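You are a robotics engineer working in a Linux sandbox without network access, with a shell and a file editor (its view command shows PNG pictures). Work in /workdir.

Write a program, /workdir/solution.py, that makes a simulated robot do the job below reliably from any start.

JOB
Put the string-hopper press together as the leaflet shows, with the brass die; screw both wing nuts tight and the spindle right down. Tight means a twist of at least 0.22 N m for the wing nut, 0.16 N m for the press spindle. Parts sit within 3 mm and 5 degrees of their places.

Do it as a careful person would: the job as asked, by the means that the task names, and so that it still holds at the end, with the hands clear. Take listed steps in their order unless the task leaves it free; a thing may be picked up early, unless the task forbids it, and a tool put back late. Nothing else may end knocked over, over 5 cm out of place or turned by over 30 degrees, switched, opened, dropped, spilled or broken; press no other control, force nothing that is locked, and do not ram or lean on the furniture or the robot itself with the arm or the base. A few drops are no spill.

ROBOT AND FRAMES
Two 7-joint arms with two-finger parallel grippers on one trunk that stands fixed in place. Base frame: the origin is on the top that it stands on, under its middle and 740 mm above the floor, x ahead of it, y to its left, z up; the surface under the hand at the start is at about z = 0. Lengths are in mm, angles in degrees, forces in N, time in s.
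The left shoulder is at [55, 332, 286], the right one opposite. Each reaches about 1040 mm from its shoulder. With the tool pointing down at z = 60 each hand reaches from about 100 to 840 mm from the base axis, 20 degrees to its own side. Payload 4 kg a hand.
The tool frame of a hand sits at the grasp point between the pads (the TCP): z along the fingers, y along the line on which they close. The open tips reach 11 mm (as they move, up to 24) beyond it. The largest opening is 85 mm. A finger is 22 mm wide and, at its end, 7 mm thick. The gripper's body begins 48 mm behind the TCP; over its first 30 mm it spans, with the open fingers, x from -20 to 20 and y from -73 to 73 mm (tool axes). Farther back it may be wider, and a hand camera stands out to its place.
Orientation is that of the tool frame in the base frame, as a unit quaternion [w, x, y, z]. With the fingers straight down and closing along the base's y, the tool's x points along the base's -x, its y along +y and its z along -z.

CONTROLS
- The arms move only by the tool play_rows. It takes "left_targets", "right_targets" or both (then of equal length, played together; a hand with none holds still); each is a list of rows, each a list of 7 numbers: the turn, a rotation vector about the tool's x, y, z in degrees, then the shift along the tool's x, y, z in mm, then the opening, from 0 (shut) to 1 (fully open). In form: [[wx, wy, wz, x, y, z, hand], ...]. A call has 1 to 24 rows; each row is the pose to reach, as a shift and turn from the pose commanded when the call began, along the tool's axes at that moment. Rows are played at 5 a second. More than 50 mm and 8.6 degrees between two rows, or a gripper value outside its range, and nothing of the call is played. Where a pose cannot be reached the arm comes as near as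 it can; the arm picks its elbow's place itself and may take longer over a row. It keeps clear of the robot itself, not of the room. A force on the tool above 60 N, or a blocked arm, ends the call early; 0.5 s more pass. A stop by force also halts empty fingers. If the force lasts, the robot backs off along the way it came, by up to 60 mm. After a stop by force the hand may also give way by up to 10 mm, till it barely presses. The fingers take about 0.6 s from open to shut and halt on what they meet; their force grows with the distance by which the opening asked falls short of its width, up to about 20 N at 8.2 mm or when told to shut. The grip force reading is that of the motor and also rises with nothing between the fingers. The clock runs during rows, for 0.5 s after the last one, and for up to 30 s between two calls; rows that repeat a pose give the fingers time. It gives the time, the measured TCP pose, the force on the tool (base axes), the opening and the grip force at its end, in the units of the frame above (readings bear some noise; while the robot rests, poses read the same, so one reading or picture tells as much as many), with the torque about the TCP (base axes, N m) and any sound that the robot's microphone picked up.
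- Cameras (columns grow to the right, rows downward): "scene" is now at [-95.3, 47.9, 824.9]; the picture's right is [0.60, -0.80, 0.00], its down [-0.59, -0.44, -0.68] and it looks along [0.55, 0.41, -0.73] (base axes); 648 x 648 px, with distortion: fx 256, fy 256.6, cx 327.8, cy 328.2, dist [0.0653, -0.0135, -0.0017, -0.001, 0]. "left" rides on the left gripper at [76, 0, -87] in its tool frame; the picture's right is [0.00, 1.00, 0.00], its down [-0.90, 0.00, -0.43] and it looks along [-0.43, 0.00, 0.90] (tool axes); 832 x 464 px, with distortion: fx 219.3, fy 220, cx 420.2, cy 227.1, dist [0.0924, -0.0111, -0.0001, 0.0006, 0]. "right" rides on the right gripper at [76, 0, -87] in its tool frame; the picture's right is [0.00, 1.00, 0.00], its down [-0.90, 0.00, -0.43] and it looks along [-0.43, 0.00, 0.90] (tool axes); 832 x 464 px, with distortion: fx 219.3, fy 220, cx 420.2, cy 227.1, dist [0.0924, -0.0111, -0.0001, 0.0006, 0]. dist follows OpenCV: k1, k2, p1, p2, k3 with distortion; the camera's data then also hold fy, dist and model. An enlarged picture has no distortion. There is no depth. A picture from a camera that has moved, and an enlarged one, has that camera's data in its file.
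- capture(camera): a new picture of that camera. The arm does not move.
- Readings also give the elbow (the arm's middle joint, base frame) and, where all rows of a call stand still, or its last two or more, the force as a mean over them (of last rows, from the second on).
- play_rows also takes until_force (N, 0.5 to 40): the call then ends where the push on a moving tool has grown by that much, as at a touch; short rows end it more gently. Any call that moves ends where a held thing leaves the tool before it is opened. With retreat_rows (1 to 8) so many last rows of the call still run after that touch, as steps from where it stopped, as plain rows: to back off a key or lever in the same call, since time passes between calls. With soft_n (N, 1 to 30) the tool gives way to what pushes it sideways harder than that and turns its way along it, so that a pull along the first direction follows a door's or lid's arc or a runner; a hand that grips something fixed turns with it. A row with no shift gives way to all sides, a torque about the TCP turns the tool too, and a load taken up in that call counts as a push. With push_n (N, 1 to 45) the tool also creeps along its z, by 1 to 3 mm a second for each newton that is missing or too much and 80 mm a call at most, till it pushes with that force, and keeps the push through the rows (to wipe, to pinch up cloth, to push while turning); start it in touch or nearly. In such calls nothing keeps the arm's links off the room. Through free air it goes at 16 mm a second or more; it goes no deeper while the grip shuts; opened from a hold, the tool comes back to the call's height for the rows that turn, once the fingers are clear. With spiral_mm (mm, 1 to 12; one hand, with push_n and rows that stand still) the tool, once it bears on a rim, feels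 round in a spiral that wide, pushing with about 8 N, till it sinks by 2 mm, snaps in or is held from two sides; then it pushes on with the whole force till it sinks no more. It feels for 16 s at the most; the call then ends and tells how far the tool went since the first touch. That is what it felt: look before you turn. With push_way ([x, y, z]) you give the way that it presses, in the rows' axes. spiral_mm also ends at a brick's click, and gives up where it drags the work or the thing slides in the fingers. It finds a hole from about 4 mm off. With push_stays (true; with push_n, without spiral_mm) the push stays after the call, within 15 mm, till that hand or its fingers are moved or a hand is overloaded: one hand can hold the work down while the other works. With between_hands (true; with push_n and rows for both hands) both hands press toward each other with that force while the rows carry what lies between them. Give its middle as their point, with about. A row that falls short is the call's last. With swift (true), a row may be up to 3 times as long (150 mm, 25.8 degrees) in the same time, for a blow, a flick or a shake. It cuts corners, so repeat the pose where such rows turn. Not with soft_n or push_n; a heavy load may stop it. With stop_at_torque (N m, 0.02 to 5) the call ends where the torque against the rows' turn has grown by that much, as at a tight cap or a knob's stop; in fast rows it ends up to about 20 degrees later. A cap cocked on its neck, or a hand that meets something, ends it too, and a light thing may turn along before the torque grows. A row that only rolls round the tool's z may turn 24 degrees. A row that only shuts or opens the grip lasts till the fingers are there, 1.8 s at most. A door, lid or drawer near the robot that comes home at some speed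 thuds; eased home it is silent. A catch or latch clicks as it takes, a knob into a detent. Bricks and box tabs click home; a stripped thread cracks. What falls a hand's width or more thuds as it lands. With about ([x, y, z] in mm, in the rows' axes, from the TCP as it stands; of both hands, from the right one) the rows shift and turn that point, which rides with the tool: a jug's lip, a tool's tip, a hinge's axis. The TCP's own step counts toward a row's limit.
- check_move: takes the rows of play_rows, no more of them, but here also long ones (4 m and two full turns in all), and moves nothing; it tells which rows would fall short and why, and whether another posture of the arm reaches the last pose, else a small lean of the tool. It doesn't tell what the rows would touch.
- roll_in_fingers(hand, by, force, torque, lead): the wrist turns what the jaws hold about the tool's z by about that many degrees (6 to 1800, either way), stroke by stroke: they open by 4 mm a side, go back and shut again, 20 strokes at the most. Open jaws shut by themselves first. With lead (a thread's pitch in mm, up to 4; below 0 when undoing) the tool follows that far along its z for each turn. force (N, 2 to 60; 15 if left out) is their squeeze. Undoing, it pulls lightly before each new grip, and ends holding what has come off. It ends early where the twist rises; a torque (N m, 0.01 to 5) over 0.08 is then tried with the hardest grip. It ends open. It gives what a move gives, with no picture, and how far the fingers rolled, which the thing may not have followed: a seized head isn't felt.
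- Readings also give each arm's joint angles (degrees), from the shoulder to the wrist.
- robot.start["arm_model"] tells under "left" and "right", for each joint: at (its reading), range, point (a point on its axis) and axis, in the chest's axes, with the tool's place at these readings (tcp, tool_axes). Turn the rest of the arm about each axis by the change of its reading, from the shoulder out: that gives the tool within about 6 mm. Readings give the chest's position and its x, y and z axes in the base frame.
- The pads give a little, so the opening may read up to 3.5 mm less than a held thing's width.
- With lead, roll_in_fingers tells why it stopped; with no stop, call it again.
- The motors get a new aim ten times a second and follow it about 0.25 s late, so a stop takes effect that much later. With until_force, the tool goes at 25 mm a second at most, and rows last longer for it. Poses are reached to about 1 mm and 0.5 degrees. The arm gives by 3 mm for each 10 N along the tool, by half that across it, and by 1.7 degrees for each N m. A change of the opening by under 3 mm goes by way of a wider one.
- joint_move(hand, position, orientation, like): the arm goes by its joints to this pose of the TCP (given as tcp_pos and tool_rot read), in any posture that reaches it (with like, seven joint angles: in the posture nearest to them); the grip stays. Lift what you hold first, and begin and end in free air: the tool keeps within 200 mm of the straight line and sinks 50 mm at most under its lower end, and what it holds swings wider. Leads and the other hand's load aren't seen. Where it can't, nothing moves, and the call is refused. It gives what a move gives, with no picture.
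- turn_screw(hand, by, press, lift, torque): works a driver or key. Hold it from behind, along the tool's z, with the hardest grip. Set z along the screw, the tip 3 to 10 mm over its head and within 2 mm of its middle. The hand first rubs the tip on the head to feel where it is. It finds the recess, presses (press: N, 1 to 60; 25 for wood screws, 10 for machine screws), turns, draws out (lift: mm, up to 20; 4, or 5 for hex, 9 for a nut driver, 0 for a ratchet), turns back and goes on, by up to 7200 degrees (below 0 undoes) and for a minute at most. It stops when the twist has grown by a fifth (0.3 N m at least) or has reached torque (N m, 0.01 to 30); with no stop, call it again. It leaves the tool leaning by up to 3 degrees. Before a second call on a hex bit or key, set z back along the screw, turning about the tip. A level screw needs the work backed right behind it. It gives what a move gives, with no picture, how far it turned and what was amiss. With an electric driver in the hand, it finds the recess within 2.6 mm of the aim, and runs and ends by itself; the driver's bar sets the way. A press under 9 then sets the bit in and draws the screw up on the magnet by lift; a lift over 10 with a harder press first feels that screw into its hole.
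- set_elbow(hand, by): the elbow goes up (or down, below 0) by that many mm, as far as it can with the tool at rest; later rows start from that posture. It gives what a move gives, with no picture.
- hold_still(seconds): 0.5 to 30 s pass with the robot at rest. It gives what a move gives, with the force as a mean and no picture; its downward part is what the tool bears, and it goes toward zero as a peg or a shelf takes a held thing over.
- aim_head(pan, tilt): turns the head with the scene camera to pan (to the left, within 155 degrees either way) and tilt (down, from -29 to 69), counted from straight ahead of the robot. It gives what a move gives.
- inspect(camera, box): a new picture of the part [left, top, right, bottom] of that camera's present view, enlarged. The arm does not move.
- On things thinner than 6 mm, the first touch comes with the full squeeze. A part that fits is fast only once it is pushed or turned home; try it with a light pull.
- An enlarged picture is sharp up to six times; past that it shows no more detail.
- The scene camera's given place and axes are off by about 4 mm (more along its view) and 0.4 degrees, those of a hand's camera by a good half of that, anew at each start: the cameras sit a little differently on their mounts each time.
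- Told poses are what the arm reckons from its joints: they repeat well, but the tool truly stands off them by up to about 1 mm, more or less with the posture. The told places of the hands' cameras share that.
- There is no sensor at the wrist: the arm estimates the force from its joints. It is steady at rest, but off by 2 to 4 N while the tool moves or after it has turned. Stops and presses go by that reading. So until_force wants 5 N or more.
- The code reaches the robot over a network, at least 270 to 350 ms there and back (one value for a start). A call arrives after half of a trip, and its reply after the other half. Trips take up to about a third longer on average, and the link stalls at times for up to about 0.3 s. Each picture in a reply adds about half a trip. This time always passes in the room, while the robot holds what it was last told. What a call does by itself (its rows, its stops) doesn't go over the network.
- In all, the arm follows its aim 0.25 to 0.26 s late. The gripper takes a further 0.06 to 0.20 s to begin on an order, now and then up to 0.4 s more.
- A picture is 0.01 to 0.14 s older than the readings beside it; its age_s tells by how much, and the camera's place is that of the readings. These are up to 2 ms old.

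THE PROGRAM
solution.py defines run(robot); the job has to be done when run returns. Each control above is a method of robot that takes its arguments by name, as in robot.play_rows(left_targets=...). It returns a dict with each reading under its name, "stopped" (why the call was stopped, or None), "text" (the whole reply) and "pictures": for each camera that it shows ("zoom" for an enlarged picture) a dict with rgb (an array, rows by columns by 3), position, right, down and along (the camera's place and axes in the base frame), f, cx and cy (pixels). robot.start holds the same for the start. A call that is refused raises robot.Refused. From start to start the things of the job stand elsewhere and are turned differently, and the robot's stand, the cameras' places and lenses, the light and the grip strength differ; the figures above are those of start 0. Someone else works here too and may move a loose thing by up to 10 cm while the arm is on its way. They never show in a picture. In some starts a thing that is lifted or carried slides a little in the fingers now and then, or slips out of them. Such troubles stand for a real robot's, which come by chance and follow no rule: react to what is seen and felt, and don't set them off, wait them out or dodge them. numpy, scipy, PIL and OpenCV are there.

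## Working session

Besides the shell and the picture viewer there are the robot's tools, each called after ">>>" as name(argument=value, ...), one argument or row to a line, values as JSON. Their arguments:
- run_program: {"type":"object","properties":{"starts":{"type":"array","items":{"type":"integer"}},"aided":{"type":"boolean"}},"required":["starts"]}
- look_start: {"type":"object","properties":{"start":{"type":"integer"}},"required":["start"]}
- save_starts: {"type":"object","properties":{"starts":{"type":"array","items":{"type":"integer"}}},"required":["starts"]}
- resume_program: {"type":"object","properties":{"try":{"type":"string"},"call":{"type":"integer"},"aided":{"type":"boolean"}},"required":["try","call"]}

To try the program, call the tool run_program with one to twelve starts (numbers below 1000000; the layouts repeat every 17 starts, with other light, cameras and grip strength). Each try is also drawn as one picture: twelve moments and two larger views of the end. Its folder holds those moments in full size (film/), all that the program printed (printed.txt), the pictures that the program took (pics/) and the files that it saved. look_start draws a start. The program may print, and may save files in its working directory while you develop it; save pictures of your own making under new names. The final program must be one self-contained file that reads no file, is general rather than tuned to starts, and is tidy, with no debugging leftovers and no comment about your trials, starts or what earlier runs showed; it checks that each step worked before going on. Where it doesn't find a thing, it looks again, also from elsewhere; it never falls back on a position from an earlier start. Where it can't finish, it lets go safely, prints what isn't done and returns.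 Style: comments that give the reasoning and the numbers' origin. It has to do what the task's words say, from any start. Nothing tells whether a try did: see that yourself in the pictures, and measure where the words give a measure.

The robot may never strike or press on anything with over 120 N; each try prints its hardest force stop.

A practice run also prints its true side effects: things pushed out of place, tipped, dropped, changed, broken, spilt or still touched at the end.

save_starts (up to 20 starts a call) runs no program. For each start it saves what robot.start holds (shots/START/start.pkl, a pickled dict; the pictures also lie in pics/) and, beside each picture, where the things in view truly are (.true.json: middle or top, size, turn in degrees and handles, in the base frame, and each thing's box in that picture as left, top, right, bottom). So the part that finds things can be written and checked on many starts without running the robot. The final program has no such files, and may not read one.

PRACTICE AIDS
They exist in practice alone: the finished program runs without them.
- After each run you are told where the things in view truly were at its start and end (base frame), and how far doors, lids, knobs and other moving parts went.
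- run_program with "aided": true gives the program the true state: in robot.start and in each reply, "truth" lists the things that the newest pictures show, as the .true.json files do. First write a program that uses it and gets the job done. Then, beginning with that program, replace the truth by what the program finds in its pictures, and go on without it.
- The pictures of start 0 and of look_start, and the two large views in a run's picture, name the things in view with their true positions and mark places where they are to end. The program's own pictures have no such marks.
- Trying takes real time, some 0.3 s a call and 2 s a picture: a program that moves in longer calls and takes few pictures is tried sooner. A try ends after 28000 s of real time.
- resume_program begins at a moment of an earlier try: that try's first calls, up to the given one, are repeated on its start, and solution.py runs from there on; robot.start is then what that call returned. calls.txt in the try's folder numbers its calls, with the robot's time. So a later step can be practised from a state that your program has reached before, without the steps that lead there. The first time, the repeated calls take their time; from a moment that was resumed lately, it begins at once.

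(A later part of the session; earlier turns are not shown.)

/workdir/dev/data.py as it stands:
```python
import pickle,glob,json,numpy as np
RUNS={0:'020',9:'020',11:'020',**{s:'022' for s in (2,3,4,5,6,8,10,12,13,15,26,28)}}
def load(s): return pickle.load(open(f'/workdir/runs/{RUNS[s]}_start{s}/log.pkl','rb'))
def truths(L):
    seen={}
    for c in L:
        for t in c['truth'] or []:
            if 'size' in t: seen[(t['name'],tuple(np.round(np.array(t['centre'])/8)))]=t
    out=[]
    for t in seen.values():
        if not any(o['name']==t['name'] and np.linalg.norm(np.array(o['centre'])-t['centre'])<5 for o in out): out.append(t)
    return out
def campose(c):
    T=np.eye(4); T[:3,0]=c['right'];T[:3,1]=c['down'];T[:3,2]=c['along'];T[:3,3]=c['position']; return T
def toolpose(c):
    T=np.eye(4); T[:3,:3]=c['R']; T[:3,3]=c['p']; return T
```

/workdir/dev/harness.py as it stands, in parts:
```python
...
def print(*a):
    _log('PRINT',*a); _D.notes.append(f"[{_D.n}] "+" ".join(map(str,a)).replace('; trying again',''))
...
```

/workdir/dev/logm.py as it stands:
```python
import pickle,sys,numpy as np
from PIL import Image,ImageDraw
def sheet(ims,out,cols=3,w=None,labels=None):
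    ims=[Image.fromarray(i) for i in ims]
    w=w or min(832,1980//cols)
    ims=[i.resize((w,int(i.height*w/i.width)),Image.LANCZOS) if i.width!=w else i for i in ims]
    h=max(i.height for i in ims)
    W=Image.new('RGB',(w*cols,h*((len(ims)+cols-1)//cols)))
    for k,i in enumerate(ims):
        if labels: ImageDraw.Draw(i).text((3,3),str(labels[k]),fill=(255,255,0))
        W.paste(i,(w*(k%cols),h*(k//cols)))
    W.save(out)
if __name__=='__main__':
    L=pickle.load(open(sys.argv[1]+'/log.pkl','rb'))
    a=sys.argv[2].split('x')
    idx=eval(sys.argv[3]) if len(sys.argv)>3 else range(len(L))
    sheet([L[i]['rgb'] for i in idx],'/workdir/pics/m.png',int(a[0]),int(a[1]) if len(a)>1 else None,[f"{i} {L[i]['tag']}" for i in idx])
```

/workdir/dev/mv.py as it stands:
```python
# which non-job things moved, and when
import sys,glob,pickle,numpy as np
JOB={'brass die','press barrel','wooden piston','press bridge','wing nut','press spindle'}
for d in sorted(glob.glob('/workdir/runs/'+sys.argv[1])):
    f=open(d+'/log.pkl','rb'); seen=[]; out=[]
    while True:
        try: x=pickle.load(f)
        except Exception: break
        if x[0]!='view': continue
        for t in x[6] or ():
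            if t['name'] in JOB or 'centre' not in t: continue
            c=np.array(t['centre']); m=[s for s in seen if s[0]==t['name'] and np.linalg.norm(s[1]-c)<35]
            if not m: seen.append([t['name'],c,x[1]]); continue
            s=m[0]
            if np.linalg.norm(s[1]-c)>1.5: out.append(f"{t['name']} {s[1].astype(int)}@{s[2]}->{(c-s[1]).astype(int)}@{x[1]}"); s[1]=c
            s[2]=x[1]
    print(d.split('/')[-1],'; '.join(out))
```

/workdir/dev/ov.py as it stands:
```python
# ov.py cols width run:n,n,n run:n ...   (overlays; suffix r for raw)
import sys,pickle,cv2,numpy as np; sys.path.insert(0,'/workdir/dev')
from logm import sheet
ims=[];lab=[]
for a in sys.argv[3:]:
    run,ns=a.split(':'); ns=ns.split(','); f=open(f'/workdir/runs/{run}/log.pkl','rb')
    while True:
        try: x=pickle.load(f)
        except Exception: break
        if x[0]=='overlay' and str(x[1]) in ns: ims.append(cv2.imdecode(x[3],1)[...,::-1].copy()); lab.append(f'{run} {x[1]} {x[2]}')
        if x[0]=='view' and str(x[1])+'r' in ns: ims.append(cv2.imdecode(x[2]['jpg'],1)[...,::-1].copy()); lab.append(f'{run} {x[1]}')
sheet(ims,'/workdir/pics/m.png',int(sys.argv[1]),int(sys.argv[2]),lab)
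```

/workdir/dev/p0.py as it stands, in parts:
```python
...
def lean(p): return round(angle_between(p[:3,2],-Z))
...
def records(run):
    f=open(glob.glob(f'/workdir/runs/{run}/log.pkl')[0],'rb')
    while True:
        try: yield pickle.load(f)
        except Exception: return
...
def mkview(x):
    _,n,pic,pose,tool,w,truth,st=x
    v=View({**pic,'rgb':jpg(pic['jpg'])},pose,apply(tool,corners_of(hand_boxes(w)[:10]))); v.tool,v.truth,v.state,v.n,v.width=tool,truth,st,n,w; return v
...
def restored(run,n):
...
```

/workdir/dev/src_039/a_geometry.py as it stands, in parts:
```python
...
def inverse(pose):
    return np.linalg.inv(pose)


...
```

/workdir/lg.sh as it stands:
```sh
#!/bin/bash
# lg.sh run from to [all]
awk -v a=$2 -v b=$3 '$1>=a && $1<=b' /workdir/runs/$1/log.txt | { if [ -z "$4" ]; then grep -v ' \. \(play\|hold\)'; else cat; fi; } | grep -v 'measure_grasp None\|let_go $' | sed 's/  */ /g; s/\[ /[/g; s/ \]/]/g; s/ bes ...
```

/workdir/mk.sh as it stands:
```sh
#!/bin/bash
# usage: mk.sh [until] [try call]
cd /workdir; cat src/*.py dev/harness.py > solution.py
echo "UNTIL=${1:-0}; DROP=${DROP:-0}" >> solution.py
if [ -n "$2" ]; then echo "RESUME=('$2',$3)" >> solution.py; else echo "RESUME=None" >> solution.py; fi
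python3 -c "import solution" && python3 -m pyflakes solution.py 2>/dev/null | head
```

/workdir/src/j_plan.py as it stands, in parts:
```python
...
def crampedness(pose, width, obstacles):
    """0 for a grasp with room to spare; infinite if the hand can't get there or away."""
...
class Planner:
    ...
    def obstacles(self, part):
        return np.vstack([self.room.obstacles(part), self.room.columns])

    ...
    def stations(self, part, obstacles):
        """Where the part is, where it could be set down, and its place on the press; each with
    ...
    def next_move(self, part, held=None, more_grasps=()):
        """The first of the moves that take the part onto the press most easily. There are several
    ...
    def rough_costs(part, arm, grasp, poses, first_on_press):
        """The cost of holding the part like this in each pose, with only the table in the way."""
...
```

```bash
cd /workdir; n=$(grep -n "pick spindle" runs/042_start306/log.txt | head -1 | awk '{print $2}'); ./lg.sh 042_start306 $((n-6)) $((n+16)) 1 | grep -v "refused\|checkpoint" | cut -c1-170; echo; ./lg.sh 042_start312 235 440 | grep "PRINT\|next_move\|-> wing nut True" | cut -c1-170
```

```text
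 411 815.7 . play [330.7 492.9 210.4] F [-1.3 0.4 2.] T [-0.17 -0.22 -0.04] w 54.8 q [-63 11 -36 116 8 55 -46]
 412 817.5 . play [329.6 493.3 211.] F [-5.2 0.3 2.] T [0.06 -0.38 0.01] w 17.6 q [-63 11 -36 116 8 55 -46]
 413 821.2 . play [329.6 493. 210.9] F [0.1 1. -0.4] T [-0.11 0.16 0.16] w 18.4 q [-65 11 -39 116 9 55 -28] stopped in row 8 (left hand): the torque grew by the amount as
 413 821.2 stroke -> 50 (0.6, 3) 19 True total 2199
 414 822.7 . play [329.6 493. 210.9] F [0.9 -0.2 -1.2] T [-0.07 0.11 0.05] w 54.4 q [-65 11 -39 116 9 55 -28]
 415 824.1 . play [328.9 493.2 255.8] F [0.8 1.1 0.2] T [0.11 0.1 0.16] w 54.4 q [-66 7 -39 111 5 64 -23]
 417 824.1 next_move -> left w18 c3 [282.8 233. 27.8] h11.7 l163.9 => [342.7 543. 234.3] h59.5 l90.0 True
 417 824.1 pick spindle w18 [282.8 233. 27.8] h11.7 l163.9
 419 828.3 . play [359. 366.5 182.7] F [-0.5 0.5 -1.5] T [0. 0.06 -0.02] w 54.0 q [-44 20 -46 115 14 58 -40]
 420 830.8 . play [310.7 228.9 123.5] F [-0.2 0.3 0.7] T [0.14 0.13 0.03] w 54.0 q [-14 31 -46 119 20 56 -55]
 421 832.7 . set_ [310.9 229.1 123.6] F [0.3 0.1 -1.2] T [0.02 0.22 0.07] w 54.0 q [0 26 -24 119 8 53 -41]
 422 834.1 . hold [310.9 229.2 123.6] F [0.1 0.4 -1.] T [-0.02 0.18 0.07] w 54.0 q [0 26 -24 119 8 53 -41]
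 423 834.1 recognise -> spindle True [284.8 318. 15.3] h10.4 l95.2 m0.47 s1.00 p101 n32 | true [293. 274. 13.] y10.0 t96 err [-0.3 -0.1 -2.2]
 424 837.7 . play [293.4 231.6 71.7] F [-0.3 0.9 -1.5] T [-0.02 0.04 0.01] w 32.0 q [2 31 -22 125 11 41 -43]
 425 839.1 . hold [293.4 231.7 71.8] F [0.2 0.9 -2.3] T [-0.03 0.15 -0.04] w 32.0 q [2 31 -22 126 11 41 -43]
 426 839.1 recognise -> spindle True [284.6 317.9 15.4] h10.4 l95.2 m0.46 s1.00 p95 n32 | true [293. 274. 13.] y10.0 t96 err [-0.3 -0.2 -1.7]
 427 844.1 . play [281.1 233.4 28.] F [1.1 -0.2 1.5] T [0.05 0.13 0.18] w 32.0 q [6 37 -18 130 14 31 -46]
 428 845.6 . play [281.3 233.4 28.1] F [0.7 -0.3 1.6] T [0.05 -0.01 0.14] w 18.0 q [6 37 -18 130 14 31 -46]
 428 845.6 put spindle
 429 845.6 next_move -> left w18 c3 [281.3 233.4 28.1] h12.0 l164.5 => [342.8 543.1 234.3] h59.9 l89.9 True
 429 845.6 insert spindle
 431 849.1 . play [285. 256.5 130.7] F [1.3 0.9 0.] T [-0.09 0.12 0.04] w 18.0 q [-11 26 -24 121 0 57 -29]
 432 851.4 . play [275.3 277.9 138.7] F [1.7 -0.5 -0.3] T [0.07 0.18 -0.08] w 18.0 q [-38 34 -24 122 -16 61 -3]
 433 853.6 . play [324.9 326.2 250.8] F [3. -0.5 -1.] T [0.14 0.09 -0.21] w 18.0 q [-69 32 -28 119 -34 78 20]

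 235 348.4 PRINT wing nut: stopped in row 2 (left hand): the held thing left the tool; the commanded pose is now the measured one; trying again
 242 353.6 recognise -> wing nut True [459.1 478.4 13.2] h-112.4 l120.1 m0.64 s1.00 p85 n48 | true [449. 483. 8.] y68.0 t120 err [0.2 -0.6 -1.]
 250 353.6 next_move -> left w39.73647527130616 c8.0 [447.6 480.8 22.4] h-45.0 l180.0 => [470.1 408.3 23.4] h52.4 l179.1 False
 250 353.6 next_move -> left w39.73647527130616 c8.0 [447.6 480.8 22.4] h-45.0 l180.0 => [470.1 408.3 23.4] h52.4 l179.1 False
 255 397.2 recognise -> wing nut True [459.1 479. 13.4] h-112.6 l120.3 m0.67 s1.00 p93 n38 | true [449. 483. 8.] y68.0 t120 err [0.3 0.1 -0.8]
 258 402.3 recognise -> wing nut True [459.3 478.6 13.8] h-112.7 l120.3 m0.65 s1.00 p88 n38 | true [449. 483. 8.] y68.0 t120 err [0.6 -0.3 -0.2]
 267 408.6 next_move -> left w40.5 c8.0 [446.6 481.3 23.1] h-45.0 l179.4 => [470.1 407. 23.6] h52.7 l179.1 False
 276 433.8 recognise -> wing nut True [475.3 424.1 8.1] h-15.2 l90.2 m0.66 s1.00 p92 n31 | true [472. 413. 9.] y164.0 t90 err [0.1 -0.8 -1.]
 282 433.8 next_move -> left w41.5 c4 [472.4 405.2 25.5] h74.7 l172.8 => [522.1 485.8 26.8] h60.0 l169.0 False
 286 448.6 recognise -> wing nut True [475.4 424. 8.] h-15.4 l90.2 m0.65 s1.00 p93 n20 | true [472. 413. 9.] y164.0 t90 err [0.1 -0.8 -0.8]
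 289 452.9 recognise -> wing nut True [475.5 424. 8.] h-15.6 l90.1 m0.66 s1.00 p93 n20 | true [472. 413. 9.] y164.0 t90 err [0.2 -0.8 -1.]
 293 462.3 PRINT wing nut: the fingers did not close on it; trying again
 297 466.4 recognise -> wing nut True [473. 413.6 13.] h3.8 l119.9 m0.66 s1.00 p91 n31 | true [474. 404. 8.] y-176.0 t120 err [-0.3 -1. -1.2]
 303 466.4 next_move -> left w41.15849892386823 c4 [474.2 397.6 22.1] h93.8 l178.7 => [466.9 407.4 25.4] h-120.0 l149.0 False
 307 479.4 recognise -> wing nut True [473.1 413.6 12.9] h3.8 l120.0 m0.62 s1.00 p82 n20 | true [474. 404. 8.] y-176.0 t120 err [-0.2 -1.1 -1.3]
 310 483.9 recognise -> wing nut True [473.3 413.5 13.] h3.8 l119.9 m0.67 s1.00 p90 n20 | true [474. 404. 8.] y-176.0 t120 err [-0.1 -1.1 -1.1]
 317 490.0 next_move -> left w41.15849892386823 c4 [474.4 397.7 22.4] h93.8 l179.1 => [466.6 407.1 25.5] h-120.0 l149.2 False
 320 502.9 PRINT wing nut: stopped in row 8 (left hand): the held thing left the tool; the commanded pose is now the measured one; trying again
 339 525.2 recognise -> wing nut True [386.7 429.1 8.9] h-88.1 l90.2 m0.57 s1.00 p77 n48 | true [374. 429. 11.] y-94.0 t82 err [0.4 -0.2 -2.1]
 345 525.2 next_move -> left w24.523644336499437 c8.0 [374.7 417.2 22.9] h-90.0 l180.0 => [465.6 420. 24.3] h103.2 l175.8 False
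 345 525.2 next_move -> left w24.523644336499437 c8.0 [374.7 417.2 22.9] h-90.0 l180.0 => [465.6 420. 24.3] h103.2 l175.8 False
 351 568.0 recognise -> wing nut True [387.1 430.4 9.] h-90.9 l90.0 m0.71 s1.00 p111 n50 | true [374. 429. 11.] y-94.0 t82 err [-0.5 0.4 0.]
 354 574.3 recognise -> wing nut True [385.8 428.7 10.] h-93.5 l81.6 m0.70 s1.00 p108 n38 | true [374. 429. 11.] y-94.0 t82 err [-0.4 -0.4 0.8]
 354 574.3 PRINT wing nut: it is not where it was; trying again
 363 589.5 recognise -> wing nut True [385.4 429.2 7.2] h-93.1 l81.4 m0.66 s1.00 p91 n49 | true [374. 429. 11.] y-94.0 t82 err [-0.8 -0.1 -1.8]
 369 589.5 next_move -> left w26.851457074025646 c8.0 [373.4 415.4 24.5] h90.0 l165.0 => [459.4 417.9 26.2] h-29.2 l167.7 False
 369 589.5 next_move -> left w26.851457074025646 c8.0 [373.4 415.4 24.5] h90.0 l165.0 => [459.4 417.9 26.2] h-29.2 l167.7 False
 375 630.3 recognise -> wing nut True [385.8 429.3 7.1] h-93.0 l81.4 m0.72 s1.00 p104 n38 | true [374. 429. 11.] y-94.0 t82 err [-0.4 -0. -1.8]
 378 635.8 recognise -> wing nut True [385.9 429.1 7.7] h-93.3 l81.5 m0.71 s1.00 p100 n38 | true [374. 429. 11.] y-94.0 t82 err [-0.3 -0.1 -0.8]
 385 643.0 next_move -> left w17.6 c8.0 [374.6 414.6 26.1] h89.5 l164.8 => [458.8 417.6 27.6] h-29.6 l168.0 False
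 395 669.1 recognise -> wing nut True [470. 400.3 9.1] h-174.8 l90.6 m0.69 s1.00 p97 n31 | true [469. 413. 9.] y-175.0 t90 err [-0.1 -0.5 -0.2]
 401 669.1 next_move -> left w41.5 c4 [465.5 417.4 28.4] h-82.7 l163.3 => [474. 412.3 28.8] h-122.9 l161.5 False
 406 690.8 recognise -> wing nut True [469.7 400.5 8.6] h-175.3 l90.0 m0.60 s1.00 p83 n20 | true [469. 413. 9.] y-175.0 t90 err [-0.3 -0. -0.6]
 409 695.2 recognise -> wing nut True [469.9 400.7 8.3] h-175.2 l89.9 m0.63 s1.00 p87 n20 | true [469. 413. 9.] y-175.0 t90 err [-0.1 0. -0.7]
 413 704.4 PRINT wing nut: the fingers did not close on it; trying again
 417 708.3 recognise -> wing nut True [471.5 391.7 -0.6] h144.6 l0.1 m0.75 s1.00 p111 n19 | true [472. 392. 12.] y145.0 t0 err [-0.4 -0.3 -0.2]
 419 708.3 next_move -> left w19 c0.0 [471.6 391.6 26.] h144.6 l179.9 => [437.1 602.9 217.5] h122.4 l180.0 True
 428 725.9 recognise -> wing nut True [471.7 391.3 -0.6] h145.0 l0.3 m0.74 s1.00 p107 n20 | true [472. 392. 12.] y145.0 t0 err [-0.3 -0.7 -0.3]
 431 730.3 recognise -> wing nut True [471.9 391. -0.6] h145.1 l0.5 m0.77 s1.00 p114 n20 | true [472. 392. 12.] y145.0 t0 err [-0.2 -0.9 -0.3]
 434 736.0 next_move -> left w19 c0.0 [472. 391.4 25.9] h145.3 l179.3 => [437.4 602.9 217.4] h122.6 l179.8 True
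```

```bash
cd /workdir; ./lg.sh 042_start312 290 293 1 | cut -c1-150;  ./lg.sh 042_start312 410 413 1 | cut -c1-150; ./lg.sh 042_start312 311 320 1 | grep -v refused| cut -c1-150; python3 dev/mv.py '042_start306' | cut -c1-200; python3 dev/ov.py 4 300 042_start312:289,409 042_start306:423,426
```

```text
 290 457.1 . play [472. 405.6 26.1] F [-1.4 0.9 -0.6] T [-0.2 -0.12 0.06] w 55.6 q [1 43 14 105 -9 40 -57]
 291 459.0 . play [475.4 405.7 35.2] F [-2.8 0.3 15.2] T [-0.25 -0.2 -0.14] w 25.6 q [1 42 14 105 -9 41 -57]
 292 460.7 . play [475.3 405.9 34.5] F [-2.6 1.2 -0.6] T [-0.24 -0.27 -0.14] w 55.6 q [1 42 14 105 -9 41 -57]
 293 462.3 . play [481.1 404.3 79.1] F [0.6 0.5 -1.8] T [-0.13 0.18 -0.04] w 55.6 q [2 37 15 102 -8 48 -58]
 293 462.3 PRINT wing nut: the fingers did not close on it; trying again
 293 462.3 recover 
 410 699.6 . play [465.8 417.9 27.4] F [0.6 0.3 0.8] T [0.01 0.24 0.12] w 55.2 q [2 38 3 121 47 20 40]
 411 701.3 . play [464.9 417.7 28.2] F [-0.1 1.9 -1.5] T [-0.1 0.03 -0.05] w 0.0 q [2 38 3 121 47 20 40] stopped in row 1 (left hand): the held thing 
 412 703.0 . play [465. 417.7 28.4] F [0.6 1.6 -1.2] T [-0.09 0.14 -0.03] w 55.2 q [2 38 3 121 47 20 40]
 413 704.4 . play [459.2 405.1 71.7] F [0.6 1. -0.6] T [-0.02 0.09 0.07] w 55.2 q [-1 32 -4 121 41 28 46]
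 413 704.4 PRINT wing nut: the fingers did not close on it; trying again
 413 704.4 recover 
 311 488.1 . play [474.5 397.8 21.6] F [-0.4 -2.3 -1.] T [0.41 -0.11 0.] w 55.6 q [0 40 14 112 -20 30 -65]
 312 490.0 . play [474.4 397.7 22.4] F [0.2 -0.7 1.2] T [0.18 0. -0.03] w 41.6 q [0 40 14 112 -20 30 -65]
 312 490.0 put wing nut checkpoint 312
 312 490.0 put wing nut
 317 490.0 next_move -> left w41.15849892386823 c4 [474.4 397.7 22.4] h93.8 l179.1 => [466.6 407.1 25.5] h-120.0 l149.2 False
 319 500.0 . play [448.5 409.9 68.] F [0.6 -1.8 -2.4] T [0.4 0.24 -0.02] w 41.6 q [4 33 13 114 1 34 -44]
 320 502.9 . play [437.2 425.2 69.5] F [-1.2 -3.5 -1.6] T [0.79 -0.16 0.02] w 0.0 q [6 33 8 118 26 32 -14] stopped in row 8 (left hand): the held thin
 320 502.9 PRINT wing nut: stopped in row 8 (left hand): the held thing left the tool; the commanded pose is now the measured one; trying again
 320 502.9 recover 
042_start306 spindle holder [347 303  26]@426->[6 0 0]@438
```

View /workdir/pics/m.png

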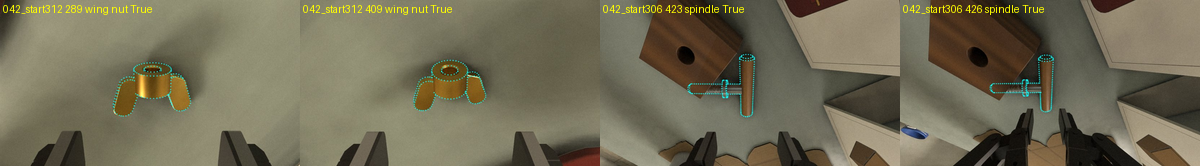

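```bash
cd /workdir; ls -d runs/03[5-8]* | tr '\n' ' '; ls dev/*.py | tr '\n' ' '; echo; for r in runs/037* runs/038*; do echo $r; cat $r/printed.txt | cut -c1-600 | head -8; done; diff <(cat dev/src_039/*.py) $(ls -d runs/038* | head -1)/solution.py | tail -45
```

```text
runs/036_start114 runs/036_start18 runs/036_start200 runs/036_start201 runs/036_start205 runs/036_start207 runs/036_start208 runs/036_start209 runs/036_start211 runs/036_start212 runs/036_start213 runs/036_start214 runs/037_start10 runs/037_start12 runs/037_start2 runs/037_start5 runs/038_start12 runs/038_start2 runs/038_start5 dev/b1.py dev/ba.py dev/c1.py dev/c2.py dev/clean_041.py dev/collect.py dev/data.py dev/ed.py dev/h1.py dev/harness.py dev/logm.py dev/m1.py dev/m2.py dev/m3.py dev/m4.py dev/m5.py dev/m6.py dev/m7.py dev/meas.py dev/mont.py dev/mv.py dev/ov.py dev/p0.py dev/p1.py dev/p2.py dev/p3.py dev/pv.py dev/q1.py dev/q2.py dev/q3.py dev/r1.py dev/r2.py dev/s1.py dev/s2.py dev/s3.py dev/s4.py dev/t0.py dev/v1.py dev/v2.py dev/v3.py dev/v4.py dev/v5.py dev/v6.py dev/v7.py dev/v8.py dev/v9.py dev/x1.py dev/x10.py dev/x11.py dev/x12.py dev/x13.py dev/x2.py dev/x3.py dev/x4.py dev/x5.py dev/x6.py dev/x7.py dev/x8.py dev/x9.py dev/x_nut.py dev/xlib.py dev/y1.py dev/z1.py dev/z2.py 
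runs/037_start10
ck (most recent call last):
  File "solution.py", line 1955, in run
    try: _run(_Robot(robot))
         ~~~~^^^^^^^^^^^^^^^
  File "solution.py", line 1818, in run
    job.mount(part)
    ~~~~~~~~~^^^^^^
  File "solution.py", line 1987, in _exp
runs/037_start12
solution.py:1983: RuntimeWarning: invalid value encountered in arcsin
  toward=np.degrees(np.arcsin(-tools[:,:3,2]@nut.pose[:3,2]))
ck (most recent call last):
  File "solution.py", line 1955, in run
    try: _run(_Robot(robot))
         ~~~~^^^^^^^^^^^^^^^
  File "solution.py", line 1818, in run
    job.mount(part)
runs/037_start2
ck (most recent call last):
  File "solution.py", line 1955, in run
    try: _run(_Robot(robot))
         ~~~~^^^^^^^^^^^^^^^
  File "solution.py", line 1818, in run
    job.mount(part)
    ~~~~~~~~~^^^^^^
  File "solution.py", line 1987, in _exp
runs/037_start5
ck (most recent call last):
  File "solution.py", line 1955, in run
    try: _run(_Robot(robot))
         ~~~~^^^^^^^^^^^^^^^
  File "solution.py", line 1818, in run
    job.mount(part)
    ~~~~~~~~~^^^^^^
  File "solution.py", line 1987, in _exp
runs/038_start12
none none none none none none none none none none none none none none none none
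[96] Not done: brass die, barrel, piston, bridge, wing nut, wing nut, spindle cpu 33 mem 195
runs/038_start2
!arm fell !ped in r 11/19/5.5/0:41.4>41.4 7/19/4/30:42.2>42.2 14/19/6.5/30:41.0>41.0 11/16/5.5/45:40.7>40.3 11/19/5.5/0:41.4>41.4 7/19/4/0:42.2>42.2 14/19/6.5/0:41.4>41.0 11/16/5.5/0:41.4>41.4 11/19/5.5/0:41.4>41.4
[527] Not done: brass die, barrel, piston, bridge, wing nut, wing nut, spindle cpu 192 mem 276
runs/038_start5
!arm fell !arm find !arm find !arm find 7/19/4/0:42.1>42.1 14/19/6.5/0:41.6>41.6 11/16/5.5/0:41.6>41.6 11/19/5.5/0:41.6>41.6 7/19/4/0:42.1>42.1 14/19/6.5/0:41.3>41.3 11/16/5.5/0:41.6>41.6 11/19/5.5/0:41.6>41.6 7/19/4/0:41.6>41.6 14/19/6.5/0:41.3>41.3 11/16/5.5/0:41.6>41.6 11/19/5.5/0:41.6>41.6
[1236] Not done: brass die, barrel, piston, bridge, wing nut, wing nut, spindle cpu 260 mem 190
>     except Exception: _log(traceback.format_exc()); _D.notes.append(traceback.format_exc()[-500:])
>     builtins.print(' | '.join(_D.notes)[-900:],f'cpu {time.process_time()-t0:.0f} mem {resource.getrusage(0).ru_maxrss//1024}')
> UNTIL=0; DROP=0
> RESUME=None
> def _exp(j,part):
>     if part is not j.things[1]: return
>     rng=np.random.default_rng(int(j.stand.pose[0,3]*100)); arm=j.arm
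>     nut=max(j.things[5:7],key=lambda t:length(place_of(t.pose)-arm.shoulder)); res=[]
>     spot=max(j.room.free_spots(j.things[4],arm.shoulder),key=lambda s:KDTree(j.planner.obstacles(nut)[:,:2]).query(s[:2,3])[0])
>     def best(poses,w):
>         c=effort(arm,poses); obs=j.planner.obstacles(nut)
>         for i in np.argsort(c):
>             if np.isfinite(c[i]) and crampedness(poses[i],w,obs)<5 and not arm.refuses(poses[i]): return poses[i]
>     for k in range(NEXP):
>         try:
>             if not nut.found: j.search(nut,0)
>             lying=abs(nut.pose[2,2])<0.2 and 0.25<abs(nut.pose[2,0])<0.5
>             if not lying:
>                 m=j.planner.next_move(nut); j.pick(nut,m.grasp,m.start)
>                 ps=np.array([spot@shift(z=6)@h@resting(NUT,o)@j.grasp.pose for h in HEADINGS for o in [turn(y=a)@turn(z=b) for a in (90,-90) for b in (35,-35)]])
>                 ps=np.array([shift(z=lift_needed(p,hand_room(60),j.planner.obstacles(nut),2))@p for p in ps])
>                 p=ps[np.argmin(effort(arm,ps)+ps[:,2,3]/10)]
>                 j.fly(shift(z=20)@p); arm.go([p],mm=8); j.let_go(); continue
>             roll,zz,dep=VARS[k%len(VARS)]
>             gs=[g for s in (1,-1) for g in grasps_from(NUT,shift(z=zz)@turn(z=s*roll)@turn(x=-90)@turn(z=90)@shift(z=-dep),41)]
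>             tools=np.array([nut.pose@s@g.pose for g in gs for s in nut.symmetries])
>             ok=(np.abs(tools[:,2,1])<np.sin(np.radians(22-roll+6)))&(tools[:,2,2]<-0.3)
>             toward=np.degrees(np.arcsin(-0.999*tools[:,:3,2]@nut.pose[:3,2]))
>             for lean in rng.permutation([0,30,45,45]):
>                 p=best(tools[ok&(abs(toward-lean)<7)],gs[0].width)
>                 if p is not None: break
>             if p is None: res.append('none'); continue
>             g=Grasp(inverse(nut.pose)@p,gs[0].width,4); res.append(f'{roll}/{zz}/{dep}/{lean}:')
>             j.pick(nut,g,p); res[-1]+=f'{arm.width:.1f}'
>             ps=np.array([shift(*place_of(spot)[:2])@h@shift(*-place_of(p)[:2])@p for h in HEADINGS])
>             away=nut.pose[:3,2]; sc=[-(q[:3,:3]@p[:3,:3].T@away)[:2]@np.array([[0,1],[-1,0]])@unit((place_of(spot)-arm.shoulder)[:2]) for q in ps]
>             q=ps[np.argmin(effort(arm,ps)-3*np.abs(sc))]
>             j.fly(shift(z=20)@q); j.lower(shift(z=-6)@q); res[-1]+=f'>{arm.width:.1f}'; j.let_go()
>         except (Trouble,j.robot.Refused) as t:
>             _log('PRINT',t); nut.found=False; res.append('!'+str(t)[4:12])
>             j.recover()
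>             if j.held: j.let_go()
>     builtins.print(' '.join(res))
> Job.mount=_exp
> NEXP=17; VARS=[(11,19,5.5),(7,19,4),(14,19,6.5),(11,16,5.5)]
```

```bash
cd /workdir/dev; cat > b2.py <<'EOF'
from p0 import *
for run,n in (('042_start312',289),('042_start312',409)):
    R=[x for x in records(run) if x[1]<=n and x[0]=='view'][-1]; v=mkview(R)
    for t in v.state['things'][5:7]:
        p=t['pose']
        if abs(p[2,2])<.5: print(n,'roll',np.degrees(np.arcsin(p[2,0])).round(1),'tool tilt',np.degrees(np.arcsin(v.tool[2,1]*np.sign(v.tool[:3,1]@p[:3,0]))).round(1))
rb,TH,arms,room,pl=restored('042_start312',286)
nut=[t for t in TH[5:7] if abs(t.pose[2,2])<.5][0]
obs=pl.obstacles(nut); st=pl.stations(nut,obs); arm=arms[0]; mid=np.vstack(st[1:-1])
for gi,g in enumerate(nut.grasps):
    rc=pl.rough_costs(nut,arm,g,st[0],2)
    if np.isfinite(rc).any() and g.width>30:
        k=rc.argmin(); rm=pl.rough_costs(nut,arm,g,mid,len(mid)); up=mid[:,2,2]>.99
        if np.isfinite(rm[up].min()): print(gi,round(g.width,1),'askew',np.degrees(np.arcsin(g.pose[1,1])).round(0),'lean',lean(st[0][k]@g.pose),rc[k].round(1),crampedness(st[0][k]@g.pose,g.width,obs),'up',rm[up].min().round(1),end=' | ')
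        elif lean(st[0][k]@g.pose)<10: print(gi,round(g.width,1),'askew',np.degrees(np.arcsin(g.pose[1,1])).round(0),'straight',rc[k].round(1),crampedness(st[0][k]@g.pose,g.width,obs),end=' | ')
m=pl.next_move(nut); print(); print((m.goal@inverse(m.grasp.pose))[2].round(2).tolist())
EOF
python3 b2.py; grep -h "pick wing nut w41" ../runs/038*/log.txt | awk '{print $NF}' | tr '\n' ' '
```

```text
289 roll -18.3 tool tilt -7.3
409 roll -19.3 tool tilt -8.4
36 41.5 askew 11.0 straight 2.8 0 | 37 41.5 askew -11.0 straight 2.9 0 | 43 41.5 askew -11.0 lean 31 3.6 inf up 5.2 | 46 41.5 askew 11.0 lean 46 4.8 inf up 3.7 | 47 41.5 askew -11.0 lean 46 4.2 inf up 4.3 | 50 41.5 askew 11.0 lean 60 5.8 inf up 3.0 | 
[-0.0, 1.0, 0.0, 9.47]
l171.8 l147.9 l149.8 l134.7 l171.6 l167.5 l174.1 l171.5 l171.6 l166.9 l174.3 l171.8 l171.5 l167.7 l175.3 l172.5 l172.4 l168.6 l174.9 l171.9 l172.1 
```

```bash
cd /workdir; awk '$1>=470 && $1<=540 && $4!="check_move" {printf "%s:%s ", $1, substr($4,1,4)}' runs/041_start308/calls.txt; echo; ls runs/041_start308/pics | grep png | tail -12 | tr '\n' ' '; echo; ./lg.sh 042_start308 410 450 | grep "PRINT\|next_move\|-> spindle" | cut -c1-170
```

```text
470:play 471:play 472:play 473:play 474:play 475:play 476:play 477:play 478:play 479:play 480:play 481:play 482:play 483:play 484:play 485:play 486:play 487:play 488:play 489:play 490:play 491:play 492:play 493:play 494:play 495:play 496:play 497:play 501:play 502:play 503:set_ 504:play 505:set_ 506:play 507:set_ 508:play 509:set_ 510:hold 511:insp 512:play 513:hold 514:insp 515:play 516:play 518:set_ 520:play 521:play 522:play 523:play 524:play 525:set_ 526:play 527:hold 528:insp 529:insp 530:play 531:play 532:play 533:play 534:play 535:play 536:hold 537:play 538:hold 539:insp 
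477_zoom.png 478_zoom.png 488_zoom.png 493_zoom.png 495_zoom.png 567_zoom.png 570_zoom.png 584_zoom.png 585_zoom.png 596_zoom.png 604_zoom.png 606_zoom.png 
 414 824.0 next_move -> left w13.4 c0.0 [343.9 222.2 34.8] h154.2 l151.1 => [412.7 477. 213.3] h111.3 l120.0 True
 420 834.1 recognise -> spindle False [343.1 224.1 -9.1] h65.3 l13.5 m0.38 s1.00 p36 n32 | true [295. 198. 13.] y69.0 t96 err [48.8 15.6 21.6]
 420 834.1 PRINT spindle: it is not where it was; trying again
 424 839.9 recognise -> spindle False [352.2 211.6 0.1] h69.3 l0.0 m0.23 s1.00 p-7 n19 | true [295. 198. 13.] y69.0 t96 err [57.2 13.6 32.1]
 426 839.9 recognise -> spindle True [253.1 214.5 15.2] h69.4 l95.9 m0.55 s1.00 p145 n30 | true [295. 198. 13.] y69.0 t96 err [-0. 0.6 -2.4]
 428 839.9 next_move -> left w13.4 c0.0 [288.2 201.5 24.7] h158.5 l144.1 => [415.8 478.7 213.3] h-53.7 l120.0 True
 443 871.9 recognise -> spindle True [253.4 214.8 15.7] h69.1 l95.9 m0.47 s0.81 p88 n32 | true [295. 198. 13.] y69.0 t96 err [1.2 2.6 2.2]
 446 876.6 recognise -> spindle True [253.5 214.9 16.3] h68.9 l96.4 m0.49 s0.63 p71 n19 | true [295. 198. 13.] y69.0 t96 err [0. 0.2 -1.6]
 449 881.9 next_move -> left w13.4 c0.0 [288.6 201.9 26.] h158.0 l143.7 => [400. 500.8 213.2] h126.2 l119.8 True
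```

```bash
cd /workdir; DROP=0.7 ./mk.sh
```

```text
(no output)
```

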